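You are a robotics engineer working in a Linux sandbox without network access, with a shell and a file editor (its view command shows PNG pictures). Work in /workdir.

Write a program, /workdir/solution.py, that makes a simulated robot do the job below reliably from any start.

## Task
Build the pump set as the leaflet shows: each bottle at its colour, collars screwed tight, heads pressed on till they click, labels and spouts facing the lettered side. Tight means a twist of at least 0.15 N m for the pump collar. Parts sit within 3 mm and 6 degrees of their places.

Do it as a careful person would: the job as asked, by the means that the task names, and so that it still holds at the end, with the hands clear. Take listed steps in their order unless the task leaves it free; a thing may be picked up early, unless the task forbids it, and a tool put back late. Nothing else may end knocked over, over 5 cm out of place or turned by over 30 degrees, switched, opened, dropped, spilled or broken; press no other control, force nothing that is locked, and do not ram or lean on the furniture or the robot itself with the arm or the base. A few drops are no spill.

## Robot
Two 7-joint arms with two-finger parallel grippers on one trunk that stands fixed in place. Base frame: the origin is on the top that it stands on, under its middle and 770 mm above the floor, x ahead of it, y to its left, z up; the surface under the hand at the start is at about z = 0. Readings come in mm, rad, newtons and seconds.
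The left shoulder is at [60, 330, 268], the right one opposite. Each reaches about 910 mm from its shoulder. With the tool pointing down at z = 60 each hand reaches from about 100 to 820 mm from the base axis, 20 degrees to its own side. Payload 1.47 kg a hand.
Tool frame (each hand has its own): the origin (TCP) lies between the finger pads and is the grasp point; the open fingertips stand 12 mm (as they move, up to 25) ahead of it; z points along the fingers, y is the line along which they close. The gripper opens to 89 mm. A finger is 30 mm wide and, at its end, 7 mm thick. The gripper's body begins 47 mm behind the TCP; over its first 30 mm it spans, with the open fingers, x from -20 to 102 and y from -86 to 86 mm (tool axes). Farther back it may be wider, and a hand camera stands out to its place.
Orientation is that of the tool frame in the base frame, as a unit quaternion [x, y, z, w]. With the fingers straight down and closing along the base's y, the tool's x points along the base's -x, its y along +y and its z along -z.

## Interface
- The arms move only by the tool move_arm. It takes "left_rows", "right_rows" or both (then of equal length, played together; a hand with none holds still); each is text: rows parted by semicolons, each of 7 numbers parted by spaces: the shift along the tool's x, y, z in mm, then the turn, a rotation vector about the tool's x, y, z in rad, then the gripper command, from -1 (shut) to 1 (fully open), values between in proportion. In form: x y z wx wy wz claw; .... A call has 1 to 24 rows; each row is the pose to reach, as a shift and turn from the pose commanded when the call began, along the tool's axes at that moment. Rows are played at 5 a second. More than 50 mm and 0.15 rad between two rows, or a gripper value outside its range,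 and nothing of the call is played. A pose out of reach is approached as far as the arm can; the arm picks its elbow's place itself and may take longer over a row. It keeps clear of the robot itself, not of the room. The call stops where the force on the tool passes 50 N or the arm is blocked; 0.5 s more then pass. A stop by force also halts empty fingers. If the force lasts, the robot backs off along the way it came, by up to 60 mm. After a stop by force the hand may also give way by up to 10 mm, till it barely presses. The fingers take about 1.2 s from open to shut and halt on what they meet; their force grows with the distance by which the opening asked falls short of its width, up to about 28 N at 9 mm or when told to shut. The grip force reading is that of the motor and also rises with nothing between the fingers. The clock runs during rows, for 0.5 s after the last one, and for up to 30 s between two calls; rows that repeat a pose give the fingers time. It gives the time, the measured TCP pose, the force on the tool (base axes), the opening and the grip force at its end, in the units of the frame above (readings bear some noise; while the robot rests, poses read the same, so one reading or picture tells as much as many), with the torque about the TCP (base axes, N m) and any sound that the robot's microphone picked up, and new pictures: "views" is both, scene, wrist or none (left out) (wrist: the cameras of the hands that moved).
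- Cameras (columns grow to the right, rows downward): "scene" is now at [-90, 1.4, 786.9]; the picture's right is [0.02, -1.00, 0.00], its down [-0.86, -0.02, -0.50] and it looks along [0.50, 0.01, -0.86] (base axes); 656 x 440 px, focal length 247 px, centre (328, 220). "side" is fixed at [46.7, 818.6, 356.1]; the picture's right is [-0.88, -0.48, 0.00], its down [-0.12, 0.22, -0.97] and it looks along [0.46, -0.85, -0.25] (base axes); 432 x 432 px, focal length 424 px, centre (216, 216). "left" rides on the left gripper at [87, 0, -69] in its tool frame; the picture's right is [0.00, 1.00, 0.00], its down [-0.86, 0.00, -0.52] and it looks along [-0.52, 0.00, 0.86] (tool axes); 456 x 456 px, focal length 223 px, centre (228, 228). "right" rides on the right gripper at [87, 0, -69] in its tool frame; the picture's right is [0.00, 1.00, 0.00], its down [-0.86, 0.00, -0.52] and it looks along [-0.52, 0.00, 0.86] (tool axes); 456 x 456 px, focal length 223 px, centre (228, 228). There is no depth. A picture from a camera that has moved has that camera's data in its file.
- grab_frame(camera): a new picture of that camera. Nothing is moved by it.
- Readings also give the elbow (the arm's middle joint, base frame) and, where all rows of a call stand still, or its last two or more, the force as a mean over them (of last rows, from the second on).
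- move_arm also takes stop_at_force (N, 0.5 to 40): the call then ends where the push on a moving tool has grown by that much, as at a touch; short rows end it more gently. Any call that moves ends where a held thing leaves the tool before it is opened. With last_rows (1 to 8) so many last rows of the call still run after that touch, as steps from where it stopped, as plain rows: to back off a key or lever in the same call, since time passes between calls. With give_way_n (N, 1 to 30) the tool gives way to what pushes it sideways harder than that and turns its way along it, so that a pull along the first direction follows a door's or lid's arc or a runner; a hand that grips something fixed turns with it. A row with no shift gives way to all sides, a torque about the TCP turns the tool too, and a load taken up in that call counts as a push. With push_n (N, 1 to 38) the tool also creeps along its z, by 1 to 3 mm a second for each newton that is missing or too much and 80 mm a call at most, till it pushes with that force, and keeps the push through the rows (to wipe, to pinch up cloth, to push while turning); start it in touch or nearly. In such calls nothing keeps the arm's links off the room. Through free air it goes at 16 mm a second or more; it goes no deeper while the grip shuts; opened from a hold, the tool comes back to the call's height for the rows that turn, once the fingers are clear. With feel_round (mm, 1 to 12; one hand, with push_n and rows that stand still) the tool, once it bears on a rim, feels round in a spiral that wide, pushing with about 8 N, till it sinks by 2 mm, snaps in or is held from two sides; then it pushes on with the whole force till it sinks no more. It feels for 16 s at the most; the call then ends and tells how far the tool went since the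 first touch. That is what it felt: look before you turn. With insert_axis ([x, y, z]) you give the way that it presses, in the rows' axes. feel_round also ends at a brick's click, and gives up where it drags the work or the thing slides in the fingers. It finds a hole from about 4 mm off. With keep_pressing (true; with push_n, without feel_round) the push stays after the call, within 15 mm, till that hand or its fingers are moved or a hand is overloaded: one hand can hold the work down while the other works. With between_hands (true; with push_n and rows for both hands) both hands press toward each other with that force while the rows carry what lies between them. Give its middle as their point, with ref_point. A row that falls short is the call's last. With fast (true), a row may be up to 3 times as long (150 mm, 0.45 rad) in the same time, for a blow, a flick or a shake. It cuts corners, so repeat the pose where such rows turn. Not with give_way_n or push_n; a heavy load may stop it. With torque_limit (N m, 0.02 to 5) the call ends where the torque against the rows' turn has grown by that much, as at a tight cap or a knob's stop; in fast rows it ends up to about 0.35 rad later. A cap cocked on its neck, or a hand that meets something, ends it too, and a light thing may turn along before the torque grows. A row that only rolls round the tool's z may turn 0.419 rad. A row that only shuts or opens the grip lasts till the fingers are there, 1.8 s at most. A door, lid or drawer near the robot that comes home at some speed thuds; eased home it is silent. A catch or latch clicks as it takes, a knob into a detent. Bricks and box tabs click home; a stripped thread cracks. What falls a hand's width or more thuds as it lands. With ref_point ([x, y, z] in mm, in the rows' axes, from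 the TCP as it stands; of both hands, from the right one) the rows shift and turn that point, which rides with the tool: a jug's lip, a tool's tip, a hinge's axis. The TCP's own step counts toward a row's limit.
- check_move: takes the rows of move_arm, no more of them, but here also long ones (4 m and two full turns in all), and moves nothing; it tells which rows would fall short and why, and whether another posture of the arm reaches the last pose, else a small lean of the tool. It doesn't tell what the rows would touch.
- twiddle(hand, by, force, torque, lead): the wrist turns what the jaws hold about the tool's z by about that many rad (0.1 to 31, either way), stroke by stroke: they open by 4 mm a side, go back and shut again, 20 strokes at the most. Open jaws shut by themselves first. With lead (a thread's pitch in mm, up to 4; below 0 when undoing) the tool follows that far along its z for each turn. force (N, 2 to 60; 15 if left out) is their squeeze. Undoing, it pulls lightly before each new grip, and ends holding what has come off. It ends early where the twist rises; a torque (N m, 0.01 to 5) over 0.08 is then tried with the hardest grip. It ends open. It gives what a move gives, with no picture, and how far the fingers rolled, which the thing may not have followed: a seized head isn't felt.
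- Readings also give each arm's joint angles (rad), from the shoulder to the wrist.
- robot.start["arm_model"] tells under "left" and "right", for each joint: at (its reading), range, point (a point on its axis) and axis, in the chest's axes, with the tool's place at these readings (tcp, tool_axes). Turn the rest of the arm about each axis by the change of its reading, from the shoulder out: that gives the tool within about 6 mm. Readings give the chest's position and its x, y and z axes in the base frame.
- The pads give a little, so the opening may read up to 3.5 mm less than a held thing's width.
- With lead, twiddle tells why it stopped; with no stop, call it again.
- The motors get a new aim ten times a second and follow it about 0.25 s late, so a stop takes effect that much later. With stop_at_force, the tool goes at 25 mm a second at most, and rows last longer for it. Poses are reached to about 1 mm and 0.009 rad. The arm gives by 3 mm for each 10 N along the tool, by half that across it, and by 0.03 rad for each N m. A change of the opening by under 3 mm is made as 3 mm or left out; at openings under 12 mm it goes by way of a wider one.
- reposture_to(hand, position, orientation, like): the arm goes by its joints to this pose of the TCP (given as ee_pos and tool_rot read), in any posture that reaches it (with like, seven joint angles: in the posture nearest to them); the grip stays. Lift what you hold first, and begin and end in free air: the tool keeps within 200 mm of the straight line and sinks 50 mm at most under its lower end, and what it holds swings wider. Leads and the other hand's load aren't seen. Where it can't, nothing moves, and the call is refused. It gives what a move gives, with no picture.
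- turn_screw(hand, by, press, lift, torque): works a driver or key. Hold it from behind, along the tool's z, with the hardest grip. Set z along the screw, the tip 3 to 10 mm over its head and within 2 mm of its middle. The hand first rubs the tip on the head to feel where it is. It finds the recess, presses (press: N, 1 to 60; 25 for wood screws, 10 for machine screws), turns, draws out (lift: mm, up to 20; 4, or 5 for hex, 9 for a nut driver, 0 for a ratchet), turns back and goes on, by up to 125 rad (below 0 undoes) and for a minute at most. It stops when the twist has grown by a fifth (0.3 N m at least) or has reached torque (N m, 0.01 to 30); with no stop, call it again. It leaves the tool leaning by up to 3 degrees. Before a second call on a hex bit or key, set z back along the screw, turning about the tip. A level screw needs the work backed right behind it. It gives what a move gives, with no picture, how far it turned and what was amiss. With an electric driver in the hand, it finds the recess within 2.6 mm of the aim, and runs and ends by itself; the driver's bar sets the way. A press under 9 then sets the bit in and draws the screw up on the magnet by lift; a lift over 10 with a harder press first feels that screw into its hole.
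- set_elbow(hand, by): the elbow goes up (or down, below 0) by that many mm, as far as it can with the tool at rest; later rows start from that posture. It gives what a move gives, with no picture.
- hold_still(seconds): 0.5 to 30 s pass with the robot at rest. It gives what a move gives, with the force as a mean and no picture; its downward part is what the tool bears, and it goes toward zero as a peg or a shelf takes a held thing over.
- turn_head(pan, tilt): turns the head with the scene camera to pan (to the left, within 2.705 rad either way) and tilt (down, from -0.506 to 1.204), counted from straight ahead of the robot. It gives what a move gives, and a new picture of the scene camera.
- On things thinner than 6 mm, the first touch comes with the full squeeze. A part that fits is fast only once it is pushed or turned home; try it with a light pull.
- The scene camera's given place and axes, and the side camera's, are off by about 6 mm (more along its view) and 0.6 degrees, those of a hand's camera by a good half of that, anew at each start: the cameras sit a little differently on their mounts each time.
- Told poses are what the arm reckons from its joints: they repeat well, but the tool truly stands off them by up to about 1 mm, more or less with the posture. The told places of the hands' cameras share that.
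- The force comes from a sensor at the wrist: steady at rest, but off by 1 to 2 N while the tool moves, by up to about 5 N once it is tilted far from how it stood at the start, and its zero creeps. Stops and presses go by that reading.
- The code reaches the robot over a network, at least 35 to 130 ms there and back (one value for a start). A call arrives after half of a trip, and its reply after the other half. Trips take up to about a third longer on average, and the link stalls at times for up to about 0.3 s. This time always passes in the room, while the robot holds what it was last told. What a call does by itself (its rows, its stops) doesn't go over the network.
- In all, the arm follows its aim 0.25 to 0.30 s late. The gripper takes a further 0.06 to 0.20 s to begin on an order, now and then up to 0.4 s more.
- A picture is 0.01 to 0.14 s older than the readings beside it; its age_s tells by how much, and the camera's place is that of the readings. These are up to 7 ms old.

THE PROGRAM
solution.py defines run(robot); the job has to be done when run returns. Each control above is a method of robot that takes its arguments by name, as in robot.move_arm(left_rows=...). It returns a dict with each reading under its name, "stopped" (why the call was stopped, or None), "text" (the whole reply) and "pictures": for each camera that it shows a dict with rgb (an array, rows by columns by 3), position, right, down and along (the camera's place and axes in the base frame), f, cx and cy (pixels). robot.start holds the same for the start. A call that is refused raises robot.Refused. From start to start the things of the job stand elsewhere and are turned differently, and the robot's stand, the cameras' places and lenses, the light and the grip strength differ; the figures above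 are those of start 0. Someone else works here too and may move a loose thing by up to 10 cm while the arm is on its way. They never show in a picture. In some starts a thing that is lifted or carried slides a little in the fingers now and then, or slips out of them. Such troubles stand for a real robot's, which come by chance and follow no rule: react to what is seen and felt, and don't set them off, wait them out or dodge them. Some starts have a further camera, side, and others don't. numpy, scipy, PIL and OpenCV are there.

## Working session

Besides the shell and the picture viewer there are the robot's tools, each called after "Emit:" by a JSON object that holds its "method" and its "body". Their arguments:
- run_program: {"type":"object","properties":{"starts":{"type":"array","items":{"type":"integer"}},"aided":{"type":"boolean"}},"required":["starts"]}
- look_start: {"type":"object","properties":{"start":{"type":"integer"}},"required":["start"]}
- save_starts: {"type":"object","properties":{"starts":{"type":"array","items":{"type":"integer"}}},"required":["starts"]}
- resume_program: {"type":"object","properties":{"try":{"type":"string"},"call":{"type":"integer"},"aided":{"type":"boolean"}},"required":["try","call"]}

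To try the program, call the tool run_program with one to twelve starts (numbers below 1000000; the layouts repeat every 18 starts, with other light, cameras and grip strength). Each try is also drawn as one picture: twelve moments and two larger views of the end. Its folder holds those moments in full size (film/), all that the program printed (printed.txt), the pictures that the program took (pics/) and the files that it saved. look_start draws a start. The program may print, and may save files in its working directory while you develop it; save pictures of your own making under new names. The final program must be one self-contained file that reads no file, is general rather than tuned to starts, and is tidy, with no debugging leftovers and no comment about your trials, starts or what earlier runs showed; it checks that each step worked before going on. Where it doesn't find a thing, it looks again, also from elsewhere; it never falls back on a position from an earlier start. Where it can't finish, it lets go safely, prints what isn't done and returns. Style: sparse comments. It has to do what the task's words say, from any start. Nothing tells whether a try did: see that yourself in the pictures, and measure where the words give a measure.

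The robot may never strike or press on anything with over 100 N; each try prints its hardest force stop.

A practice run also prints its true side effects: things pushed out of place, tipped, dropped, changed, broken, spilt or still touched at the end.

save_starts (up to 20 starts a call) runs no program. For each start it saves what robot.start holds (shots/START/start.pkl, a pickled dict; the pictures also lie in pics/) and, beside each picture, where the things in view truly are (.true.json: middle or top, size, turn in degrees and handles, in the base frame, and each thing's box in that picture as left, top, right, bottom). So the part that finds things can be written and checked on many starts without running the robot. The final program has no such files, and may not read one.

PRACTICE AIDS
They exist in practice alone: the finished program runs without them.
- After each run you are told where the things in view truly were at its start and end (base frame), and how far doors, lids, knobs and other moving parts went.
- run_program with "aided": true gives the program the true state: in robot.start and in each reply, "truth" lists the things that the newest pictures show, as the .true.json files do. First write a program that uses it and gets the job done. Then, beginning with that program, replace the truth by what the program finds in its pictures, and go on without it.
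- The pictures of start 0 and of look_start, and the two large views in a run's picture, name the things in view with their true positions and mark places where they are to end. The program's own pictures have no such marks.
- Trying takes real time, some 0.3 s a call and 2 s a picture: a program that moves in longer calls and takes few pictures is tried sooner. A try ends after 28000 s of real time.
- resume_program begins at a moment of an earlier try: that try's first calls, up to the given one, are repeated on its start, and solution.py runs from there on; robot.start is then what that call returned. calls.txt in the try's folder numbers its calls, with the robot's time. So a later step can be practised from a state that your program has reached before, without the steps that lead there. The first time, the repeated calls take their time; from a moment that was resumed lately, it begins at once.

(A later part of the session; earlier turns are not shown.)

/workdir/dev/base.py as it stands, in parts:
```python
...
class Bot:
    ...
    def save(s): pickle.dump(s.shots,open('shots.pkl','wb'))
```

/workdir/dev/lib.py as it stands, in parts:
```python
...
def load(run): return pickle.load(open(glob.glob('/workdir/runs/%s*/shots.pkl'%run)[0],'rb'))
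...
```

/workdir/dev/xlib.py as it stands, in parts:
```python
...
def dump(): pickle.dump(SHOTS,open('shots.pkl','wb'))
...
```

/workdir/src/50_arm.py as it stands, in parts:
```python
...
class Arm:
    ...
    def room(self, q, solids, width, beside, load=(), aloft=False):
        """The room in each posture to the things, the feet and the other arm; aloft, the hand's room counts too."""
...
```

Emit:
{"method": "run_program", "body": {"starts": [1,5,0], "aided": true}}

```text
start 1: the program ran to its end; ended at 784 s after 457 calls; force stops 7, the hardest at 71 N; side effects: none; picture: runs/017_start1/film.png
truly, at the start (base frame, mm): pump caddy middle [378.0, 75.0, 20.0], turned 88.0 degrees; teal pump bottle middle [406.0, 288.0, 64.0], turned -70.0 degrees; dip tube pump middle [465.0, -132.0, 81.0], turned -91.0 degrees; purple pump bottle middle [482.0, 300.0, 64.0], turned 176.0 degrees; dip tube pump middle [463.0, -194.0, 81.0], turned -91.0 degrees; orange pump bottle middle [329.0, 300.0, 64.0], turned -148.0 degrees; dip tube pump middle [462.0, -256.0, 81.0], turned -91.0 degrees; pump collar middle [380.0, -131.0, 18.0], turned -91.0 degrees; pump head middle [334.0, -108.0, 19.0], turned -171.0 degrees; pump collar middle [378.0, -193.0, 18.0], turned -91.0 degrees; pump head middle [202.0, -188.0, 11.0], turned -18.0 degrees; pump collar middle [377.0, -255.0, 18.0], turned -91.0 degrees; pump head middle [317.0, -245.0, 19.0], turned 5.0 degrees; pump parts rack middle [373.0, -192.0, 56.0], turned -91.0 degrees; bottle board middle [375.0, 272.0, 4.0], turned -90.0 degrees; hair roller middle [350.0, -554.0, 133.0], turned 180.0 degrees
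truly, at the end (base frame, mm): pump caddy middle [378.0, 75.0, 20.0], turned 88.0 degrees; teal pump bottle middle [376.0, 0.0, 68.0], turned 88.0 degrees; dip tube pump middle [376.0, 0.0, 93.0], turned -33.0 degrees; purple pump bottle middle [377.0, 75.0, 68.0], turned 88.0 degrees; dip tube pump middle [378.0, 75.0, 93.0], turned -20.0 degrees; orange pump bottle middle [380.0, 149.0, 68.0], turned 88.0 degrees; dip tube pump middle [380.0, 149.0, 93.0], turned -125.0 degrees; pump collar middle [380.0, 149.0, 120.0], turned -134.0 degrees; pump head middle [389.0, 0.0, 160.0], turned 88.0 degrees; pump collar middle [377.0, 75.0, 120.0], turned 144.0 degrees; pump head middle [394.0, 148.0, 160.0], turned 89.0 degrees; pump collar middle [376.0, 0.0, 120.0], turned 130.0 degrees; pump head middle [392.0, 74.0, 160.0], turned 87.0 degrees; striped box lid middle [305.0, -715.0, 377.0], turned -115.0 degrees; striped box middle [305.0, -715.0, 325.0], turned -115.0 degrees; sand satin eyeshadow palette lid middle [265.0, -634.0, 205.0], turned to -0.0 degrees (shut 0.0, open 115.0)
truly, parts that move: sand satin eyeshadow palette lid turns from 0 (shut) to 115 (open) degrees: -0 at the start, -0 to -0 on the way, -0 at the end
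[634] the right arm was stopped: stopped (right hand): the force on the tool passed its limit at 50 N (the readings are from after the stop); the commanded pose is now the measured one
[640] the left arm was refused its way
[646] the right arm was stopped: stopped (right hand): the force on the tool passed its limit at 56 N (the readings are from after the stop); the commanded pose is now the measured one
[652] the left arm was refused its way
[658] the right arm was stopped: stopped (right hand): the force on the tool passed its limit at 56 N (the readings are from after the stop); the commanded pose is now the measured one
[665] the left arm was refused its way
[688] the right arm was stopped: stopped (right hand): the force on the tool passed its limit at 71 N (the readings are from after the stop); the commanded pose is now the measured one
[694] the right arm was stopped: stopped (right hand): the force on the tool passed its limit at 55 N (the readings are from after the stop); the commanded pose is now the measured one
[699] the right arm was stopped: stopped (right hand): the force on the tool passed its limit at 52 N (the readings are from after the stop); the commanded pose is now the measured one
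[705] the right arm was stopped: stopped (right hand): the force on the tool passed its limit at 60 N (the readings are from after the stop); the commanded pose is now the measured one
The pump set is built.

start 5: the program ran to its end; ended at 722 s after 427 calls; force stops 0; side effects: none; picture: runs/017_start5/film.png
truly, at the start (base frame, mm): pump caddy middle [333.0, 39.0, 20.0], turned -1.0 degrees; teal pump bottle middle [344.0, 256.0, 64.0], turned -65.0 degrees; dip tube pump middle [475.0, -160.0, 81.0], turned -90.0 degrees; purple pump bottle middle [464.0, 233.0, 64.0], turned -97.0 degrees; dip tube pump middle [475.0, -222.0, 81.0], turned -90.0 degrees; orange pump bottle middle [252.0, 221.0, 64.0], turned -96.0 degrees; dip tube pump middle [476.0, -284.0, 81.0], turned -90.0 degrees; pump collar middle [390.0, -161.0, 18.0], turned -90.0 degrees; pump head middle [292.0, -142.0, 19.0], turned 150.0 degrees; pump collar middle [425.0, -218.0, 18.0], turned 58.0 degrees; pump head middle [272.0, -212.0, 19.0], turned 46.0 degrees; pump collar middle [330.0, -338.0, 15.0], turned 102.0 degrees; pump head middle [302.0, -286.0, 19.0], turned -90.0 degrees; pump parts rack middle [385.0, -223.0, 56.0], turned -90.0 degrees; hair roller middle [350.0, -604.0, 133.0], turned 180.0 degrees; hair roller middle [300.0, -604.0, 133.0], turned 180.0 degrees
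truly, at the end (base frame, mm): pump caddy middle [333.0, 39.0, 20.0], turned -1.0 degrees; teal pump bottle middle [258.0, 39.0, 68.0], turned -1.0 degrees; dip tube pump middle [259.0, 39.0, 93.0], turned -4.0 degrees; purple pump bottle middle [334.0, 38.0, 68.0], turned -1.0 degrees; dip tube pump middle [334.0, 38.0, 93.0], turned -1.0 degrees; orange pump bottle middle [408.0, 38.0, 68.0], turned -1.0 degrees; dip tube pump middle [407.0, 38.0, 93.0], turned -1.0 degrees; pump collar middle [258.0, 39.0, 120.0], turned -72.0 degrees; pump head middle [333.0, 24.0, 161.0], turned -1.0 degrees; pump collar middle [408.0, 38.0, 120.0], turned 47.0 degrees; pump head middle [407.0, 24.0, 160.0], turned -1.0 degrees; pump collar middle [334.0, 38.0, 120.0], turned 118.0 degrees; pump head middle [258.0, 25.0, 161.0], turned -2.0 degrees; sand satin eyeshadow palette lid middle [265.0, -684.0, 205.0], turned to -0.0 degrees (shut 0.0, open 115.0); striped box lid middle [305.0, -765.0, 377.0], turned -115.0 degrees; sand satin eyeshadow palette middle [265.0, -684.0, 197.0], turned -90.0 degrees
truly, parts that move: sand satin eyeshadow palette lid turns from 0 (shut) to 115 (open) degrees: -0 at the start, -0 to -0 on the way, -0 at the end
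[344] the collar has moved
The pump set is built.

start 0: the program ran to its end; ended at 250 s after 160 calls; force stops 10, the hardest at 61 N; side effects: pump bottle is still touched; picture: runs/017_start0/film.png
truly, at the start (base frame, mm): pump caddy middle [366.0, 63.0, 20.0], turned 28.0 degrees; teal pump bottle middle [343.0, 367.0, 64.0], turned 156.0 degrees; dip tube pump middle [455.0, -138.0, 81.0], turned -90.0 degrees; purple pump bottle middle [402.0, 281.0, 64.0], turned -161.0 degrees; dip tube pump middle [455.0, -200.0, 81.0], turned -90.0 degrees; orange pump bottle middle [219.0, 232.0, 24.0], turned 175.0 degrees; dip tube pump middle [455.0, -262.0, 81.0], turned -90.0 degrees; pump collar middle [335.0, -89.0, 16.0], turned 161.0 degrees; pump head middle [268.0, -100.0, 19.0], turned 149.0 degrees; pump collar middle [378.0, -225.0, 18.0], turned -25.0 degrees; pump head middle [281.0, -200.0, 19.0], turned -90.0 degrees; pump collar middle [378.0, -313.0, 16.0], turned -7.0 degrees; pump head middle [265.0, -353.0, 11.0], turned 56.0 degrees; striped box lid middle [305.0, -715.0, 377.0], turned -115.0 degrees; striped box middle [305.0, -715.0, 325.0], turned -115.0 degrees; sand satin eyeshadow palette lid middle [265.0, -634.0, 205.0], turned to -0.0 degrees (shut 0.0, open 115.0)
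truly, at the end (base frame, mm): pump caddy middle [366.0, 63.0, 20.0], turned 28.0 degrees; teal pump bottle middle [301.0, 30.0, 68.0], turned 27.0 degrees; dip tube pump middle [455.0, -138.0, 81.0], turned -90.0 degrees; purple pump bottle middle [366.0, 63.0, 68.0], turned 28.0 degrees; dip tube pump middle [455.0, -200.0, 81.0], turned -90.0 degrees; orange pump bottle middle [331.0, -18.0, 338.0], turned 146.0 degrees; dip tube pump middle [455.0, -262.0, 81.0], turned -90.0 degrees; pump collar middle [335.0, -89.0, 16.0], turned 161.0 degrees; pump head middle [268.0, -100.0, 19.0], turned 149.0 degrees; pump collar middle [378.0, -225.0, 18.0], turned -25.0 degrees; pump head middle [281.0, -200.0, 19.0], turned -90.0 degrees; pump collar middle [378.0, -313.0, 16.0], turned -7.0 degrees; pump head middle [265.0, -353.0, 11.0], turned 56.0 degrees; pump parts rack middle [365.0, -200.0, 56.0], turned -90.0 degrees; leaflet middle [674.0, 187.0, 133.0], turned -107.0 degrees
truly, parts that move: sand satin eyeshadow palette lid turns from 0 (shut) to 115 (open) degrees: -0 at the start, -0 to -0 on the way, -0 at the end; white drawer unit top drawer slides from 0 (shut) to 250 (open) mm: -0 at the start, -0 to -0 on the way, -0 at the end
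 from after the stop); the commanded pose is now the measured one
[227] the right arm was stopped: stopped (right hand): the force on the tool passed its limit at 61 N (the readings are from after the stop); the commanded pose is now the measured one
[240] the right arm was stopped: stopped (right hand): the force on the tool passed its limit at 50 N (the readings are from after the stop); the commanded pose is now the measured one
[241] the right arm was stopped: stopped (right hand): the force on the tool passed its limit at 50 N (the readings are from after the stop); the commanded pose is now the measured one
[243] the right arm was stopped: stopped (right hand): the force on the tool passed its limit at 58 N (the readings are from after the stop); the commanded pose is now the measured one
[245] the right arm was stopped: stopped (right hand): the force on the tool passed its limit at 50 N (the readings are from after the stop); the commanded pose is now the measured one
Gave up: the right arm was stopped: stopped (right hand): the force on the tool passed its limit at 50 N (the readings are from after the stop); the commanded pose is now the measured one.
[246] the right arm was stopped: stopped (right hand): the force on the tool passed its limit at 51 N (the readings are from after the stop); the commanded pose is now the measured one
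[247] the right arm was stopped: stopped (right hand): the force on the tool passed its limit at 53 N (the readings are from after the stop); the commanded pose is now the measured one
[248] the right arm was stopped: stopped (right hand): the force on the tool passed its limit at 53 N (the readings are from after the stop); the commanded pose is now the measured one
[249] the right arm was stopped: stopped (right hand): the force on the tool passed its limit at 54 N (the readings are from after the stop); the commanded pose is now the measured one
Not done: the orange bottle in its pocket; the labels to the front; the pump of the teal bottle; the pump of the purple bottle; the pump of the orange bottle; the collar of the teal bottle; tightening the teal bottle's collar; the collar of the purple bottle; tightening the purple bottle's collar; the collar of the orange bottle; tightening the orange bottle's collar; the head of the teal bottle; the head of the purple bottle; the head of the orange bottle; the check of the teal bottle's spout; the check of the purple bottle's spout; the check of the orange bottle's spout.
```

```bash
cd /workdir; ls runs/017_start0; grep -n '!!' runs/017_start0/log.txt | head -3 | cut -c1-200; awk '/== call.*orange bottle/{f=1} f' runs/017_start0/log.txt | head -60 | cut -c1-260
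```

```text
calls.txt
film
film.png
log.txt
pics
printed.txt
shots.pkl
snaps.pkl
solution.py
177:!! Setback ('the right arm was refused its way',) setback<swing<swing<swing<swing<travel<go<pick<fetch<install<persist<r
207:!! Setback ('the right arm was stopped: stopped (right hand): the force on the tool passed its limit at 50 N (the readings are from after the stop); the commanded pose is now the measured one',) s
214:!! Setback ('the right arm was stopped: stopped (right hand): the force on the tool passed its limit at 61 N (the readings are from after the stop); the commanded pose is now the measured one',) s
== call 96 t 153 cpu 22 install ['orange bottle', 2]
  #97 [154.1] l move move<travel<go<peek<circle<examine p[367.0, 63.8, 225.8] w63.6 F[-1, 0, 0]  
  #98 [156.6] l repo swing<swing<travel<go<peek<circle< p[474.0, 12.9, 385.9] w63.6 F[0, 0, 1]  
  #99 [159.1] l repo swing<swing<travel<go<peek<circle< p[219.3, 231.9, 226.5] w63.6 F[0, 0, 0]  
  #100 [160.2] l move move<peek<circle<examine<fetch<ins p[219.2, 231.7, 149.4] w63.6 F[0, 0, 0]  
  #101 shot 25 left look<peek<circle<examine<fetch<install<persist<run<run<<module><_run_c
  #102 [161.4] l move move<travel<go<peek<circle<examine p[218.7, 231.8, 226.4] w63.6 F[0, 0, 0]  
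  #103 [164.0] l repo swing<travel<go<peek<circle<examin p[218.9, 231.8, 226.0] w63.6 F[0, 0, 0]  
  #104 [165.1] l move move<peek<circle<examine<fetch<ins p[219.2, 231.6, 149.5] w63.6 F[0, 0, 0]  
  #105 shot 26 left look<peek<circle<examine<fetch<install<persist<run<run<<module><_run_c
  #106 [166.3] l move move<travel<go<peek<circle<examine p[219.3, 231.8, 226.4] w63.6 F[0, 0, 0]  
  #107 [169.7] l repo swing<travel<go<peek<circle<examin p[219.2, 232.2, 280.3] w63.6 F[0, 0, 0]  
  #108 [173.1] l repo swing<travel<go<peek<circle<examin p[219.6, 232.1, 225.9] w63.6 F[0, 0, 0]  
  #109 [174.1] l move move<peek<circle<examine<fetch<ins p[218.6, 232.0, 149.3] w63.6 F[0, 0, 0]  
  #110 shot 27 left look<peek<circle<examine<fetch<install<persist<run<run<<module><_run_c
 examined orange bottle [223.5 288.2  22.3] yaw 175.1 tilt 89.5
 plan orange bottle ('right', np.float64(6.8), 'to pass it to the other hand', 'lean 20', array([ 1.13,  0.18,  0.18,  1.94, -0.04,  0.69, -0.16]))
  #111 [177.7] l move move<travel<park<go<pick<fetch<ins p[218.7, 231.3, 226.6] w63.6 F[0, 0, -1]  
  #112 [179.3] l repo swing<swing<swing<travel<park<go<p p[467.0, 187.1, 350.6] w63.6 F[0, 0, 0]  
  #113 [181.0] l repo swing<swing<swing<travel<park<go<p p[529.4, 440.6, 531.9] w63.6 F[0, 0, 0]  
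  #114 [183.5] l repo swing<swing<travel<park<go<pick<fe p[230.2, 519.5, 400.3] w63.6 F[0, 0, 0]  
  #115 [185.5] r repo swing<travel<go<pick<fetch<install p[491.0, -231.2, 400.1] w88.8 F[0, 0, 0]  
   REFUSED reposture_to swing<travel<go<pick<fetch<install<persist<run<run<<module><_run_code< it found no way there; nothing moved {'hand': 'right', 'position': [216.07, 239.96, 231.78], 'like': [1.13, 0.18, 0.18, 1.94, -0.04, 0.69, -0.16], 'orientation': [0.
  #116 [187.8] r repo swing<swing<travel<go<pick<fetch<i p[443.2, 33.0, 319.8] w88.8 F[0, 0, 0]  
   REFUSED reposture_to swing<swing<travel<go<pick<fetch<install<persist<run<run<<module><_run it found no way there; nothing moved {'hand': 'right', 'position': [216.07, 239.96, 231.78], 'like': [1.13, 0.18, 0.18, 1.94, -0.04, 0.69, -0.16], 'orientation': [0.
  #117 [189.1] r repo swing<swing<swing<travel<go<pick<f p[350.0, 151.5, 276.8] w88.8 F[0, 0, 0]  
   REFUSED reposture_to swing<swing<swing<travel<go<pick<fetch<install<persist<run<run<<module it found no way there; nothing moved {'hand': 'right', 'position': [216.07, 239.96, 231.78], 'like': [1.13, 0.18, 0.18, 1.94, -0.04, 0.69, -0.16], 'orientation': [0.
  #118 [191.1] r repo swing<swing<swing<swing<travel<go< p[287.7, 200.5, 255.8] w88.8 F[0, 0, 0]  
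   REFUSED reposture_to swing<swing<swing<swing<travel<go<pick<fetch<install<persist<run<run<< it found no way there; nothing moved {'hand': 'right', 'position': [216.07, 239.96, 231.78], 'like': [1.13, 0.18, 0.18, 1.94, -0.04, 0.69, -0.16], 'orientation': [0.
!! Setback ('the right arm was refused its way',) setback<swing<swing<swing<swing<travel<go<pick<fetch<install<persist<r
 examined orange bottle [223.5 288.2  22.3] yaw 175.1 tilt 89.5
 plan orange bottle ('left', np.float64(7.7), 'to pass it to the other hand', 'lean 4', array([ 1.31, -0.7 , -0.48,  2.57,  2.77, -1.19, -0.59]))
  #119 [193.4] r repo swing<travel<park<go<pick<fetch<in p[486.1, -262.9, 400.8] w88.8 F[0, 0, 0]  
  #120 [195.5] r repo swing<travel<park<go<pick<fetch<in p[229.7, -520.8, 399.9] w88.8 F[0, 0, 0]  
  #121 [198.0] l repo swing<swing<travel<go<pick<fetch<i p[520.9, 361.0, 543.5] w63.6 F[0, 0, 0]  
  #122 [200.4] l repo swing<swing<travel<go<pick<fetch<i p[217.2, 259.4, 227.6] w63.6 F[0, 0, 0]  
  #123 shot 28 left look<pick<fetch<install<persist<run<run<<module><_run_code<_run_module
    (sup 0.93 n 94)
 track orange bottle [218.9 232.   22.8] err [-0.1  0.  -1.2] yaw 175.2/175.0 tilt 89.4/90.0
  #124 [202.0] l move move<pick<fetch<install<persist<ru p[218.5, 258.9, 78.0] w63.6 F[0, 0, 0]  
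  #125 shot 29 left look<pick<fetch<install<persist<run<run<<module><_run_code<_run_module
    (sup 0.76 n 160)
 track orange bottle [219.2 231.8  22.8] err [ 0.2 -0.2 -1.2] yaw 175.7/175.0 tilt 89.7/90.0
  #126 [203.2] l move move<pick<fetch<install<persist<ru p[220.0, 257.6, 62.4] w63.6 F[0, 0, 0]  
  #127 [205.0] l move move<pick<fetch<install<persist<ru p[220.7, 257.3, 33.6] w63.6 F[0, 0, 0] {'stop_at_force': 6} 
  #128 [207.0] l move move<grip<pick<fetch<install<persi p[220.5, 257.5, 33.7] w48.0 F[0, 0, 0]  
  #129 [208.3] l move move<pick<fetch<install<persist<ru p[219.9, 257.9, 53.3] w48.0 F[0, 0, -1]  
  #130 [210.5] l move move<travel<go<hand_over<install<p p[220.2, 258.2, 235.1] w48.0 F[0, 0, -1]  
   REFUSED reposture_to swing<swing<travel<go<hand_over<install<persist<run<run<<module><_run_ it found no way there; nothing moved {'hand': 'left', 'position': [529.0, 14.35, 432.21], 'like': [0.85, -0.27, -0.25, 2.18, 1.81, 0.3, 0.48], 'orientation': [0.57, 
  #131 [212.3] l repo swing<swing<swing<travel<go<hand_o p[456.3, 159.0, 315.9] w48.0 F[0, 0, -1]  
   REFUSED reposture_to swing<swing<swing<travel<go<hand_over<install<persist<run<run<<module> it found no way there; nothing moved {'hand': 'left', 'position': [529.0, 14.35, 432.21], 'like': [0.85, -0.27, -0.25, 2.18, 1.81, 0.3, 0.48], 'orientation': [0.57, 
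  #132 [213.8] l repo swing<swing<swing<swing<travel<go< p[517.0, 90.7, 385.6] w48.0 F[0, 0, -1]  
  #133 [215.1] l repo swing<swing<swing<swing<travel<go< p[529.4, 14.1, 432.2] w48.0 F[0, 0, -1]  
  #134 [217.9] l repo swing<swing<travel<go<hand_over<in p[338.1, 5.6, 325.9] w48.0 F[0, 0, -1]  
  #135 shot 30 left look<hand_over<install<persist<run<run<<module><_run_code<_run_module_
    (sup 0.83 n 145)
 load orange bottle slid [ 0.2 -3.6  0.6] [-4.  -0.2 -0.1] [329.9 -19.6 337.6] err [-1.1 -1.6 -1.4] yaw 146.3/146.0 tilt 51.2/48.0
  #136 [219.4] r move move<grip<hand_over<install<persis p[230.4, -520.3, 400.3] w64.0 F[0, 0, 0]  
  #137 [221.1] r repo swing<swing<travel<hand_over<insta p[299.5, -624.2, 452.8] w64.3 F[-4, 3, 2]  stops so far: 1, the hardest at 50 N | stopped (right hand): the force on the tool passed its limit at 50 N (the readings are from after the stop); the commande
!! Setback ('the right arm was stopped: stopped (right hand): the force on the tool passed its limit at 50 N (the readings are from after the stop); the commanded pose is now the measured one',) setback<swing<swing<travel<hand_over<install<persist<run<run<<mod
```

View /workdir/runs/017_start0/film.png

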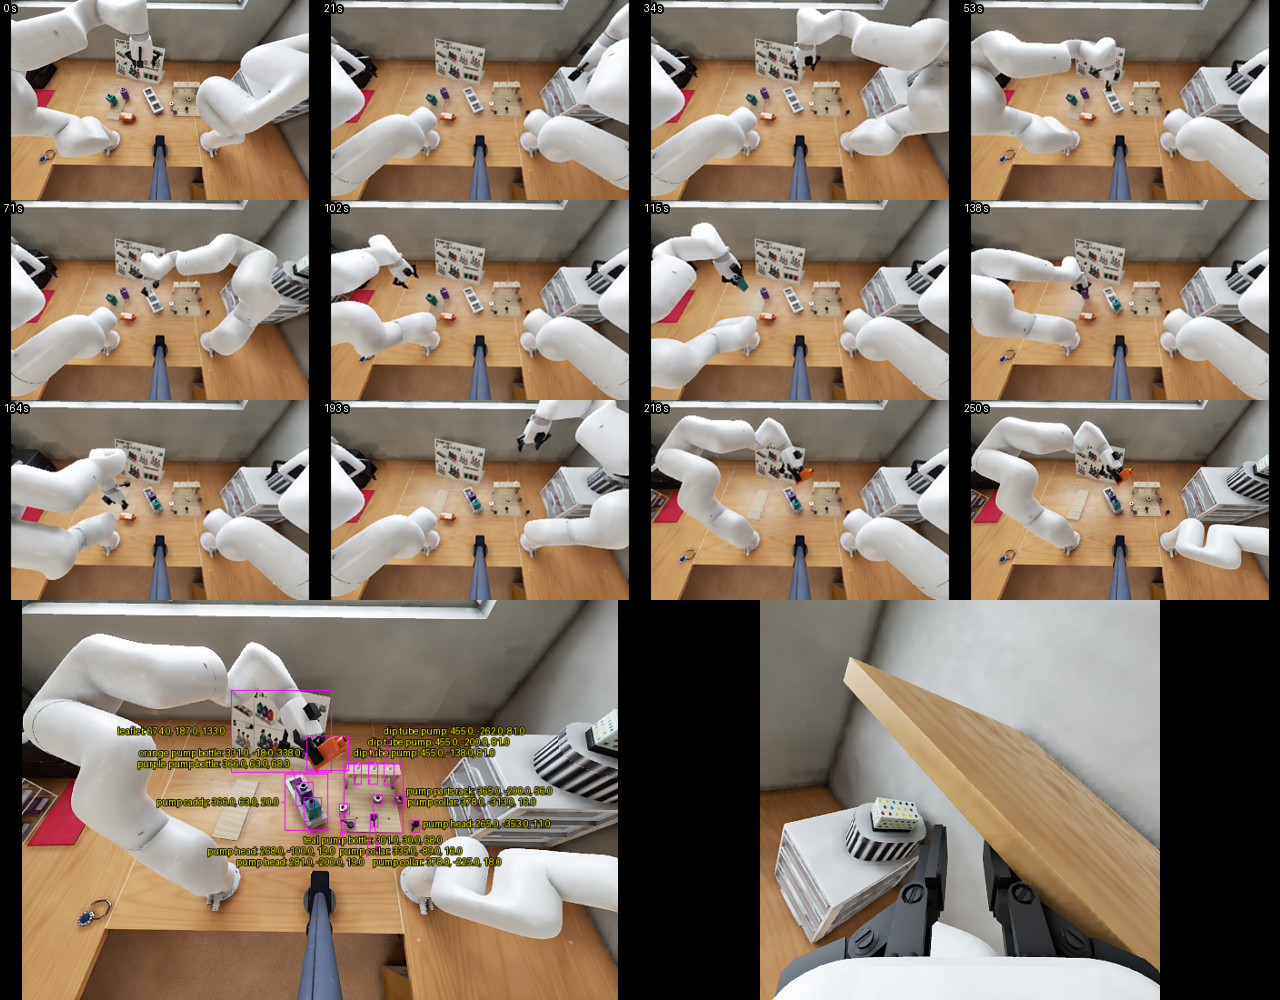

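```bash
cd /workdir; sed -n 207,240p runs/017_start0/log.txt | cut -c1-190; echo; grep -n -B6 -m1 '!!' runs/017_start1/log.txt | cut -c1-220; grep -n 'stops so far' runs/017_start1/log.txt | grep 'passed its limit'| cut -c1-150
```

```text
!! Setback ('the right arm was stopped: stopped (right hand): the force on the tool passed its limit at 50 N (the readings are from after the stop); the commanded pose is now the measured on
  #138 [222.4] l repo swing<travel<go<hand_over<install< p[337.6, 5.6, 324.2] w48.0 F[0, 1, -1]  stops so far: 1, the hardest at 50 N
  #139 shot 31 left look<hand_over<install<persist<run<run<<module><_run_code<_run_module_
    (sup 0.92 n 143)
 load orange bottle slid [ 0.4 -4.3  0.4] [-4.4 -0.2 -0.1] [330.9 -18.8 337.5] err [-1.1 -0.8 -0.5] yaw 146.5/146.0 tilt 48.3/45.0
  #140 [223.4] r move move<grip<hand_over<install<persis p[299.4, -624.2, 452.8] w64.3 F[-4, 2, 2]  stops so far: 1, the hardest at 50 N
  #141 [227.0] r repo swing<swing<travel<hand_over<insta p[73.6, -433.3, 848.2] w64.0 F[-2, 5, 4]  stops so far: 2, the hardest at 61 N | stopped (right hand): the force on the tool passed i
!! Setback ('the right arm was stopped: stopped (right hand): the force on the tool passed its limit at 61 N (the readings are from after the stop); the commanded pose is now the measured on
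  #142 [231.7] r repo swing<travel<park<go<hand_over<ins p[309.5, -529.1, 760.4] w64.0 F[0, 0, 0]  stops so far: 2, the hardest at 61 N
  #143 [235.2] r repo swing<travel<park<go<hand_over<ins p[230.2, -518.8, 400.1] w64.0 F[0, 0, 0]  stops so far: 2, the hardest at 61 N
  #144 [236.1] l repo swing<travel<go<hand_over<install< p[336.3, 4.9, 323.7] w48.0 F[0, 0, -1]  stops so far: 2, the hardest at 61 N
  #145 shot 32 left look<hand_over<install<persist<run<run<<module><_run_code<_run_module_
    (sup 0.92 n 143)
 load orange bottle slid [ 0.4 -4.4  0.3] [-4.4 -0.2 -0.1] [329.6 -19.3 337.2] err [-1.4 -1.3 -0.8] yaw 146.1/146.0 tilt 47.9/45.0
  #146 [237.1] r move move<grip<hand_over<install<persis p[230.2, -519.0, 400.1] w64.0 F[0, 0, 0]  stops so far: 2, the hardest at 61 N
  #147 [240.4] r repo swing<swing<travel<hand_over<insta p[108.2, -385.7, 739.5] w64.0 F[0, 0, 0]  stops so far: 3, the hardest at 61 N | stopped (right hand): the force on the tool passed i
!! Setback ('the right arm was stopped: stopped (right hand): the force on the tool passed its limit at 50 N (the readings are from after the stop); the commanded pose is now the measured on
  #148 [241.9] r repo swing<swing<travel<park<go<hand_ov p[103.6, -386.2, 744.5] w58.9 F[0, 0, 0]  stops so far: 4, the hardest at 61 N | stopped (right hand): the force on the tool passed i
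!! Setback ('the right arm was stopped: stopped (right hand): the force on the tool passed its limit at 50 N (the readings are from after the stop); the commanded pose is now the measured on
  #149 [243.4] r repo swing<swing<travel<park<go<hand_ov p[94.0, -389.6, 753.9] w52.0 F[-1, 0, 0]  stops so far: 5, the hardest at 61 N | stopped (right hand): the force on the tool passed i
!! Setback ('the right arm was stopped: stopped (right hand): the force on the tool passed its limit at 58 N (the readings are from after the stop); the commanded pose is now the measured on
  #150 [245.0] r repo swing<swing<travel<park<go<hand_ov p[82.7, -391.5, 763.3] w49.6 F[0, 1, 0]  stops so far: 6, the hardest at 61 N | stopped (right hand): the force on the tool passed it
!! Setback ('the right arm was stopped: stopped (right hand): the force on the tool passed its limit at 50 N (the readings are from after the stop); the commanded pose is now the measured on
  #151 [246.2] r repo swing<swing<travel<park<go<put_dow p[78.8, -393.7, 767.3] w43.6 F[0, 0, 0]  stops so far: 7, the hardest at 61 N | stopped (right hand): the force on the tool passed it
!! Setback ('the right arm was stopped: stopped (right hand): the force on the tool passed its limit at 51 N (the readings are from after the stop); the commanded pose is now the measured on
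  #152 [247.3] r repo swing<swing<travel<park<go<put_dow p[75.7, -396.3, 770.6] w37.6 F[0, 0, 0]  stops so far: 8, the hardest at 61 N | stopped (right hand): the force on the tool passed it
!! Setback ('the right arm was stopped: stopped (right hand): the force on the tool passed its limit at 53 N (the readings are from after the stop); the commanded pose is now the measured on
  #153 [248.5] r repo swing<swing<travel<park<finish<run p[71.5, -398.2, 773.5] w28.4 F[-1, 0, 0]  stops so far: 9, the hardest at 61 N | stopped (right hand): the force on the tool passed i
!! Setback ('the right arm was stopped: stopped (right hand): the force on the tool passed its limit at 53 N (the readings are from after the stop); the commanded pose is now the measured on
  #154 [249.6] r repo swing<swing<travel<park<finish<run p[68.0, -400.4, 775.0] w24.0 F[-1, -1, -4]  stops so far: 10, the hardest at 61 N | stopped (right hand): the force on the tool passe
!! Setback ('the right arm was stopped: stopped (right hand): the force on the tool passed its limit at 54 N (the readings are from after the stop); the commanded pose is now the measured on
end t 250 cpu 30

655- on_seat head 1 sup 0.89 n 98 off [ 0.2 -0.4  0.2] [392.1  74.4 160.3] err [0.1 0.4 0.3] yaw 86.5/87.0 tilt 0.1/3.0
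656-== call 360 t 628 cpu 50 install ['head', 2]
657-  #361 [629.6] l move move<travel<park<go<peek<circle<ex p[376.5, 73.3, 226.4] w36.5 F[0, 0, 0]  
658-  #362 [630.6] l repo swing<travel<park<go<peek<circle<e p[376.6, 74.1, 279.5] w36.5 F[0, 0, 0]  
659-  #363 [633.1] l repo swing<travel<park<go<peek<circle<e p[229.2, 520.0, 399.9] w36.5 F[0, 0, 0]  
660-  #364 [634.6] r repo swing<swing<travel<go<peek<circle< p[285.3, -612.6, 445.0] w49.7 F[-3, 2, 1]  stops so far: 1, the hardest at 50 N | stopped (right hand): the force on the tool passed its limit at 50 N (the rea
661:!! Setback ('the right arm was stopped: stopped (right hand): the force on the tool passed its limit at 50 N (the readings are from after the stop); the commanded pose is now the measured one',) setback<swing<swing<t
660:  #364 [634.6] r repo swing<swing<travel<go<peek<circle< p[285.3, -612.6, 445.0] w49.7 F[-3, 2, 1]  stops so far: 1, the hardest at 50 N | stopped
671:  #370 [646.7] r repo swing<swing<travel<go<peek<circle< p[284.3, -619.1, 444.5] w50.5 F[-3, 3, 1]  stops so far: 2, the hardest at 56 N | stopped
682:  #376 [658.8] r repo swing<swing<travel<go<peek<circle< p[282.4, -623.1, 443.5] w50.8 F[-3, 3, 1]  stops so far: 3, the hardest at 56 N | stopped
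712:  #393 [688.9] r repo swing<travel<hand_over<install<per p[285.8, -611.9, 443.5] w42.4 F[-4, 3, 1]  stops so far: 4, the hardest at 71 N | stopped
719:  #397 [694.4] r repo swing<travel<hand_over<install<per p[287.8, -608.5, 443.8] w36.7 F[-6, 3, 3]  stops so far: 5, the hardest at 71 N | stopped
726:  #401 [699.7] r repo swing<travel<hand_over<install<per p[291.5, -601.7, 441.7] w36.7 F[-5, 4, 4]  stops so far: 6, the hardest at 71 N | stopped
733:  #405 [705.4] r repo swing<travel<hand_over<install<per p[294.9, -595.9, 438.9] w42.9 F[-3, 2, -1]  stops so far: 7, the hardest at 71 N | stoppe
```

View /workdir/runs/017_start1/film.png

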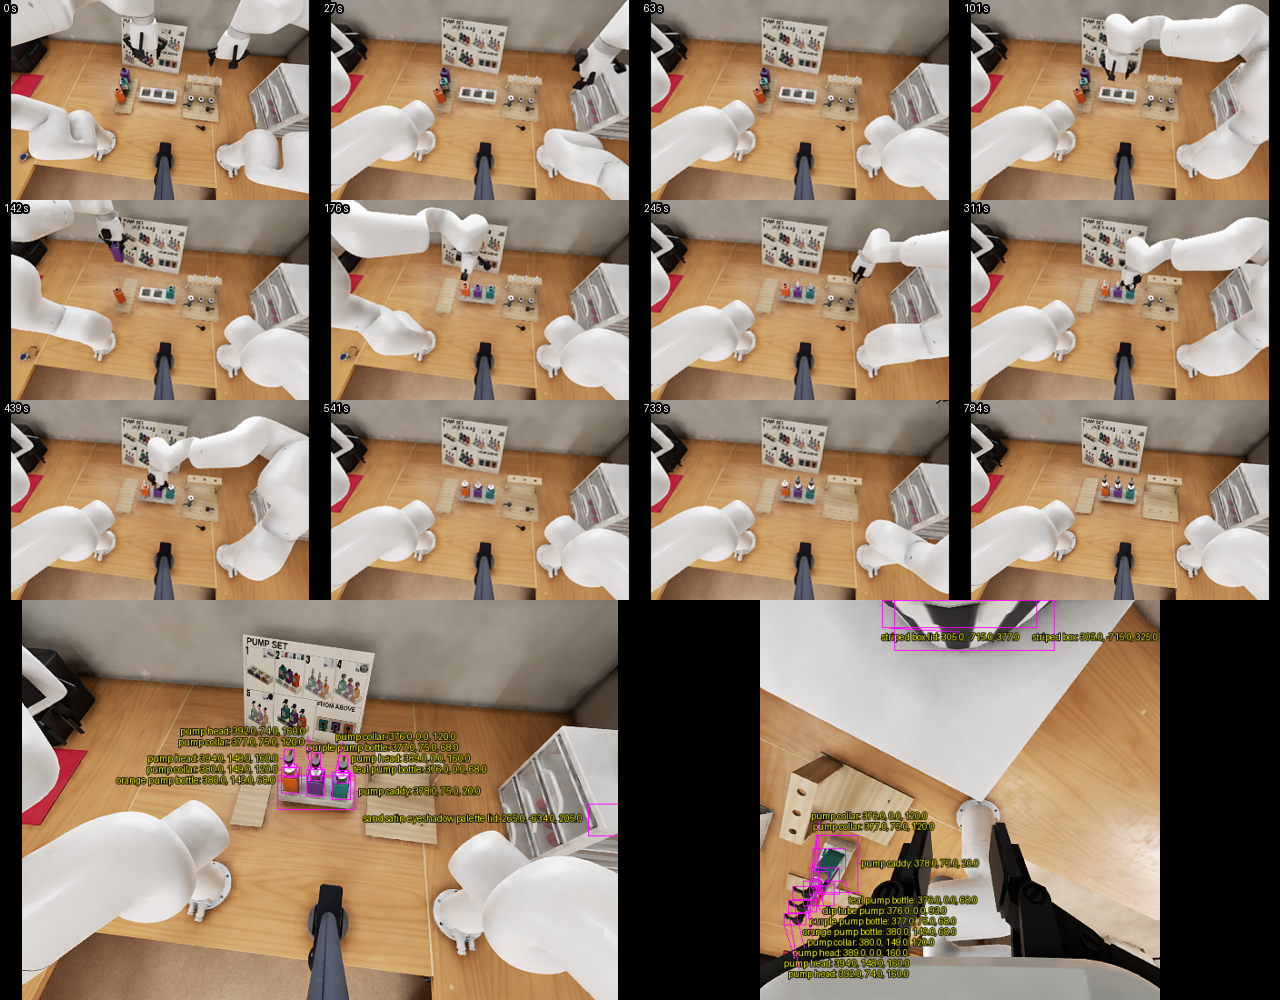

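```bash
cd /workdir; cat > solution.py <<'EOF'
import pickle
def run(robot):
    out=[]
    for pan,tilt in ((-2.4,0.2),(-1.5,0.2),(-0.7,0.2),(0.7,0.2),(1.5,0.2),(2.4,0.2)):
        r=robot.turn_head(pan=pan,tilt=tilt); out.append(r['pictures']['scene'])
    pickle.dump(out,open('room.pkl','wb'))
EOF
```

```text
(no output)
```

Emit:
{"method": "run_program", "body": {"starts": [0,5,8], "aided": true}}

```text
start 0: the program ran to its end; ended at 11 s after 6 calls; force stops 0; side effects: none; picture: runs/018_start0/film.png
truly, at the start (base frame, mm): pump caddy middle [366.0, 63.0, 20.0], turned 28.0 degrees; teal pump bottle middle [343.0, 367.0, 64.0], turned 156.0 degrees; dip tube pump middle [455.0, -138.0, 81.0], turned -90.0 degrees; purple pump bottle middle [402.0, 281.0, 64.0], turned -161.0 degrees; dip tube pump middle [455.0, -200.0, 81.0], turned -90.0 degrees; orange pump bottle middle [219.0, 232.0, 24.0], turned 175.0 degrees; dip tube pump middle [455.0, -262.0, 81.0], turned -90.0 degrees; pump collar middle [335.0, -89.0, 16.0], turned 161.0 degrees; pump head middle [268.0, -100.0, 19.0], turned 149.0 degrees; pump collar middle [378.0, -225.0, 18.0], turned -25.0 degrees; pump head middle [281.0, -200.0, 19.0], turned -90.0 degrees; pump collar middle [378.0, -313.0, 16.0], turned -7.0 degrees; pump head middle [265.0, -353.0, 11.0], turned 56.0 degrees; striped box lid middle [305.0, -715.0, 377.0], turned -115.0 degrees; striped box middle [305.0, -715.0, 325.0], turned -115.0 degrees; sand satin eyeshadow palette lid middle [265.0, -634.0, 205.0], turned to -0.0 degrees (shut 0.0, open 115.0)
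truly, at the end (base frame, mm): pump caddy middle [366.0, 63.0, 20.0], turned 28.0 degrees; teal pump bottle middle [343.0, 367.0, 64.0], turned 156.0 degrees; dip tube pump middle [455.0, -138.0, 81.0], turned -90.0 degrees; purple pump bottle middle [402.0, 281.0, 64.0], turned -161.0 degrees; dip tube pump middle [455.0, -200.0, 81.0], turned -90.0 degrees; orange pump bottle middle [219.0, 232.0, 24.0], turned 175.0 degrees; dip tube pump middle [455.0, -262.0, 81.0], turned -90.0 degrees; pump collar middle [335.0, -89.0, 16.0], turned 161.0 degrees; pump head middle [268.0, -100.0, 19.0], turned 149.0 degrees; pump collar middle [378.0, -225.0, 18.0], turned -25.0 degrees; pump head middle [281.0, -200.0, 19.0], turned -90.0 degrees; pump collar middle [378.0, -313.0, 16.0], turned -7.0 degrees; pump head middle [265.0, -353.0, 11.0], turned 56.0 degrees; striped box lid middle [305.0, -715.0, 377.0], turned -115.0 degrees; striped box middle [305.0, -715.0, 325.0], turned -115.0 degrees; sand satin eyeshadow palette lid middle [265.0, -634.0, 205.0], turned to -0.0 degrees (shut 0.0, open 115.0)
truly, parts that move: sand satin eyeshadow palette lid turns from 0 (shut) to 115 (open) degrees: -0 at the start, -0 to -0 on the way, -0 at the end

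start 5: the program ran to its end; ended at 11 s after 6 calls; force stops 0; side effects: none; picture: runs/018_start5/film.png
truly, at the start (base frame, mm): pump caddy middle [333.0, 39.0, 20.0], turned -1.0 degrees; teal pump bottle middle [344.0, 256.0, 64.0], turned -65.0 degrees; dip tube pump middle [475.0, -160.0, 81.0], turned -90.0 degrees; purple pump bottle middle [464.0, 233.0, 64.0], turned -97.0 degrees; dip tube pump middle [475.0, -222.0, 81.0], turned -90.0 degrees; orange pump bottle middle [252.0, 221.0, 64.0], turned -96.0 degrees; dip tube pump middle [476.0, -284.0, 81.0], turned -90.0 degrees; pump collar middle [390.0, -161.0, 18.0], turned -90.0 degrees; pump head middle [292.0, -142.0, 19.0], turned 150.0 degrees; pump collar middle [425.0, -218.0, 18.0], turned 58.0 degrees; pump head middle [272.0, -212.0, 19.0], turned 46.0 degrees; pump collar middle [330.0, -338.0, 15.0], turned 102.0 degrees; pump head middle [302.0, -286.0, 19.0], turned -90.0 degrees; pump parts rack middle [385.0, -223.0, 56.0], turned -90.0 degrees; hair roller middle [350.0, -604.0, 133.0], turned 180.0 degrees; hair roller middle [300.0, -604.0, 133.0], turned 180.0 degrees
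truly, at the end (base frame, mm): pump caddy middle [333.0, 39.0, 20.0], turned -1.0 degrees; teal pump bottle middle [344.0, 256.0, 64.0], turned -65.0 degrees; dip tube pump middle [475.0, -160.0, 81.0], turned -90.0 degrees; purple pump bottle middle [464.0, 233.0, 64.0], turned -97.0 degrees; dip tube pump middle [475.0, -222.0, 81.0], turned -90.0 degrees; orange pump bottle middle [252.0, 221.0, 64.0], turned -96.0 degrees; dip tube pump middle [476.0, -284.0, 81.0], turned -90.0 degrees; pump collar middle [390.0, -161.0, 18.0], turned -90.0 degrees; pump head middle [292.0, -142.0, 19.0], turned 150.0 degrees; pump collar middle [425.0, -218.0, 18.0], turned 58.0 degrees; pump head middle [272.0, -212.0, 19.0], turned 46.0 degrees; pump collar middle [330.0, -338.0, 15.0], turned 102.0 degrees; pump head middle [302.0, -286.0, 19.0], turned -90.0 degrees; pump parts rack middle [385.0, -223.0, 56.0], turned -90.0 degrees; hair roller middle [350.0, -604.0, 133.0], turned 180.0 degrees; hair roller middle [300.0, -604.0, 133.0], turned 180.0 degrees

start 8: the program ran to its end; ended at 11 s after 6 calls; force stops 0; side effects: none; picture: runs/018_start8/film.png
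truly, at the start (base frame, mm): pump caddy middle [351.0, 2.0, 20.0], turned -179.0 degrees; teal pump bottle middle [367.0, 290.0, 64.0], turned -82.0 degrees; dip tube pump middle [465.0, -160.0, 81.0], turned -101.0 degrees; purple pump bottle middle [516.0, 370.0, 62.0], turned 49.0 degrees; dip tube pump middle [453.0, -221.0, 81.0], turned -101.0 degrees; orange pump bottle middle [239.0, 334.0, 64.0], turned -120.0 degrees; dip tube pump middle [440.0, -281.0, 81.0], turned -101.0 degrees; pump collar middle [412.0, -116.0, 18.0], turned 164.0 degrees; pump head middle [260.0, -113.0, 19.0], turned -110.0 degrees; pump collar middle [369.0, -204.0, 18.0], turned -101.0 degrees; pump head middle [283.0, -186.0, 19.0], turned -101.0 degrees; pump collar middle [387.0, -268.0, 18.0], turned 12.0 degrees; pump head middle [223.0, -238.0, 19.0], turned -59.0 degrees; pump parts rack middle [365.0, -203.0, 56.0], turned -101.0 degrees; hair roller middle [350.0, -554.0, 133.0], turned 180.0 degrees; hair roller middle [300.0, -554.0, 133.0], turned 180.0 degrees
truly, at the end (base frame, mm): pump caddy middle [351.0, 2.0, 20.0], turned -179.0 degrees; teal pump bottle middle [367.0, 290.0, 64.0], turned -82.0 degrees; dip tube pump middle [465.0, -160.0, 81.0], turned -101.0 degrees; purple pump bottle middle [516.0, 370.0, 62.0], turned 49.0 degrees; dip tube pump middle [453.0, -221.0, 81.0], turned -101.0 degrees; orange pump bottle middle [239.0, 334.0, 64.0], turned -120.0 degrees; dip tube pump middle [440.0, -281.0, 81.0], turned -101.0 degrees; pump collar middle [412.0, -116.0, 18.0], turned 164.0 degrees; pump head middle [260.0, -113.0, 19.0], turned -110.0 degrees; pump collar middle [369.0, -204.0, 18.0], turned -101.0 degrees; pump head middle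 [283.0, -186.0, 19.0], turned -101.0 degrees; pump collar middle [387.0, -268.0, 18.0], turned 12.0 degrees; pump head middle [223.0, -238.0, 19.0], turned -59.0 degrees; pump parts rack middle [365.0, -203.0, 56.0], turned -101.0 degrees; hair roller middle [350.0, -554.0, 133.0], turned 180.0 degrees; hair roller middle [300.0, -554.0, 133.0], turned 180.0 degrees
```

```bash
cd /workdir/dev; cat show.py | head -20; python3 - <<'EOF'
from lib import *
from PIL import Image
for k in (0,8):
    p=pickle.load(open('/workdir/runs/018_start%d/room.pkl'%k,'rb'))
    im=np.vstack([np.hstack([p[i]['rgb'] for i in r]) for r in ((2,1),(3,4),(0,5))]); Image.fromarray(im).save('a%d.png'%(k>0))
EOF
```

```text
import pickle,sys,numpy as np,cv2
from PIL import Image
def sheet(ims,cols,out,scale=1.5,labels=None):
    ims=[cv2.resize(i,None,fx=scale,fy=scale,interpolation=cv2.INTER_CUBIC) for i in ims]
    H=max(i.shape[0] for i in ims); W=max(i.shape[1] for i in ims)
    rows=(len(ims)+cols-1)//cols
    S=np.zeros((rows*H,cols*W,3),np.uint8)
    for k,i in enumerate(ims):
        i=np.ascontiguousarray(i)
        if labels: cv2.putText(i,str(labels[k]),(3,16),0,0.55,(255,255,0),2)
        S[k//cols*H:k//cols*H+i.shape[0],k%cols*W:k%cols*W+i.shape[1]]=i
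    Image.fromarray(S).save(out)
if __name__=='__main__':
    sh=pickle.load(open(sys.argv[1]+'/shots.pkl','rb'))
    idx=[int(a) for a in sys.argv[2].split(',')] if len(sys.argv)>2 and sys.argv[2]!='all' else range(len(sh))
    sc=float(sys.argv[3]) if len(sys.argv)>3 else 1.5
    cols=int(sys.argv[4]) if len(sys.argv)>4 else 2
    sheet([sh[i]['rgb'] for i in idx],cols,'dev/a.png',sc,[f"{i} {sh[i].get('tag','')}" for i in idx])
```

View /workdir/dev/a0.png

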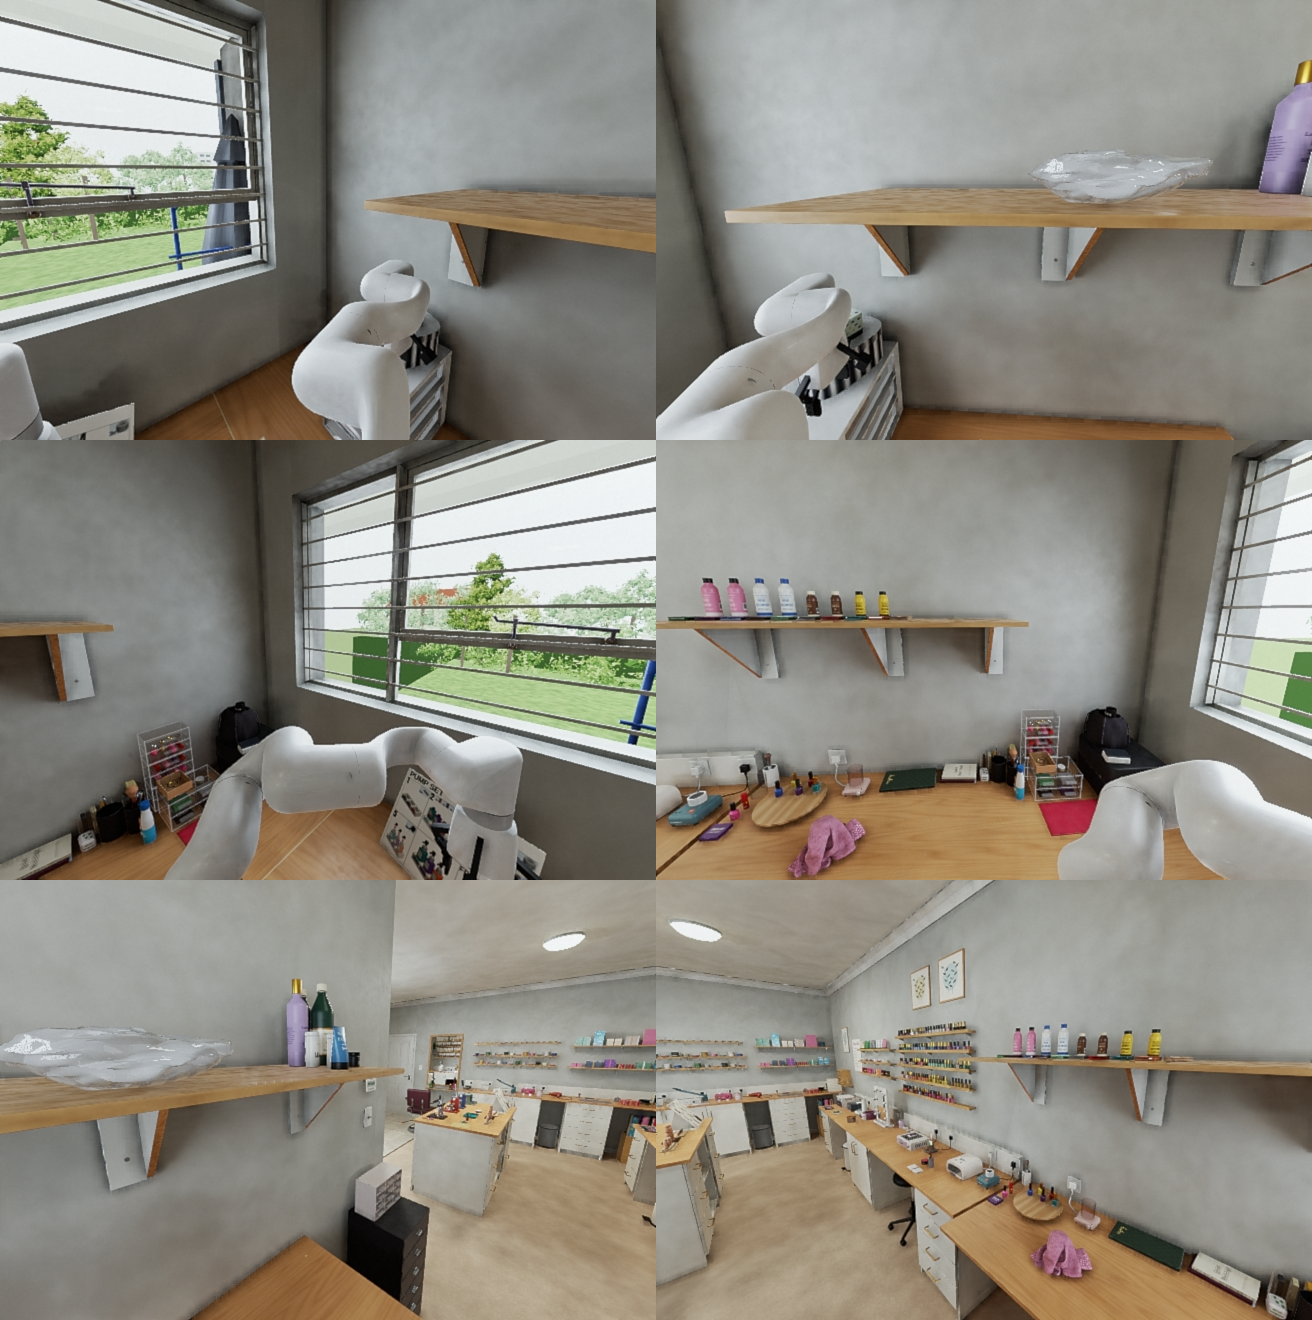

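```bash
cd /workdir/dev; python3 - <<'EOF'
from lib import *
from PIL import Image
for k in (0,5,8):
    p=pickle.load(open('/workdir/runs/018_start%d/room.pkl'%k,'rb'))[1]
    print(k,p['position'],p['along'],p['f'])
    if k==0:
        def ray(u,v): return np.array(p['along'])+np.array(p['right'])*(u-p['cx'])/p['f']+np.array(p['down'])*(v-p['cy'])/p['f']
        e=np.array(p['position'])
        at=lambda u,v,ax,c: e+ray(u,v)*(c-e[ax])/ray(u,v)[ax]
        w=at(400,412,2,0); print('wall',w)
        b=at(400,187,1,w[1]); print('shelf back',b)
        print('front',at(400,204,2,b[2]),at(400,228,1,at(400,204,2,b[2])[1]),'corner',at(70,211,2,b[2]), 'bracket low',at(405,280,1,w[1]),at(240,277,1,w[1]))
ims=[pickle.load(open('/workdir/runs/018_start%d/room.pkl'%k,'rb'))[1]['rgb'] for k in (0,5,8)]
Image.fromarray(np.vstack(ims)).save('a.png')
EOF
```

```text
0 [-153.   -98.7  862.4] [ 0.0692 -0.9775 -0.1991] 246.8
wall [-361.7827634  -855.34737334    0.        ]
shelf back [-315.39816978 -855.34737334  812.1395178 ]
front [-234.89378424 -473.51102627  812.1395178 ] [-237.00693136 -473.51102627  775.14080447] corner [ 189.26851986 -378.96130102  812.1395178 ] bracket low [-348.2311449  -855.34737334  514.51957469] [ 198.93522311 -855.34737334  507.27528672]
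5 [-153.1  -98.7  862.4] [ 0.0681 -0.9777 -0.1987] 315.7
8 [-153.   -98.7  862.4] [ 0.069  -0.9775 -0.1991] 271.9
```

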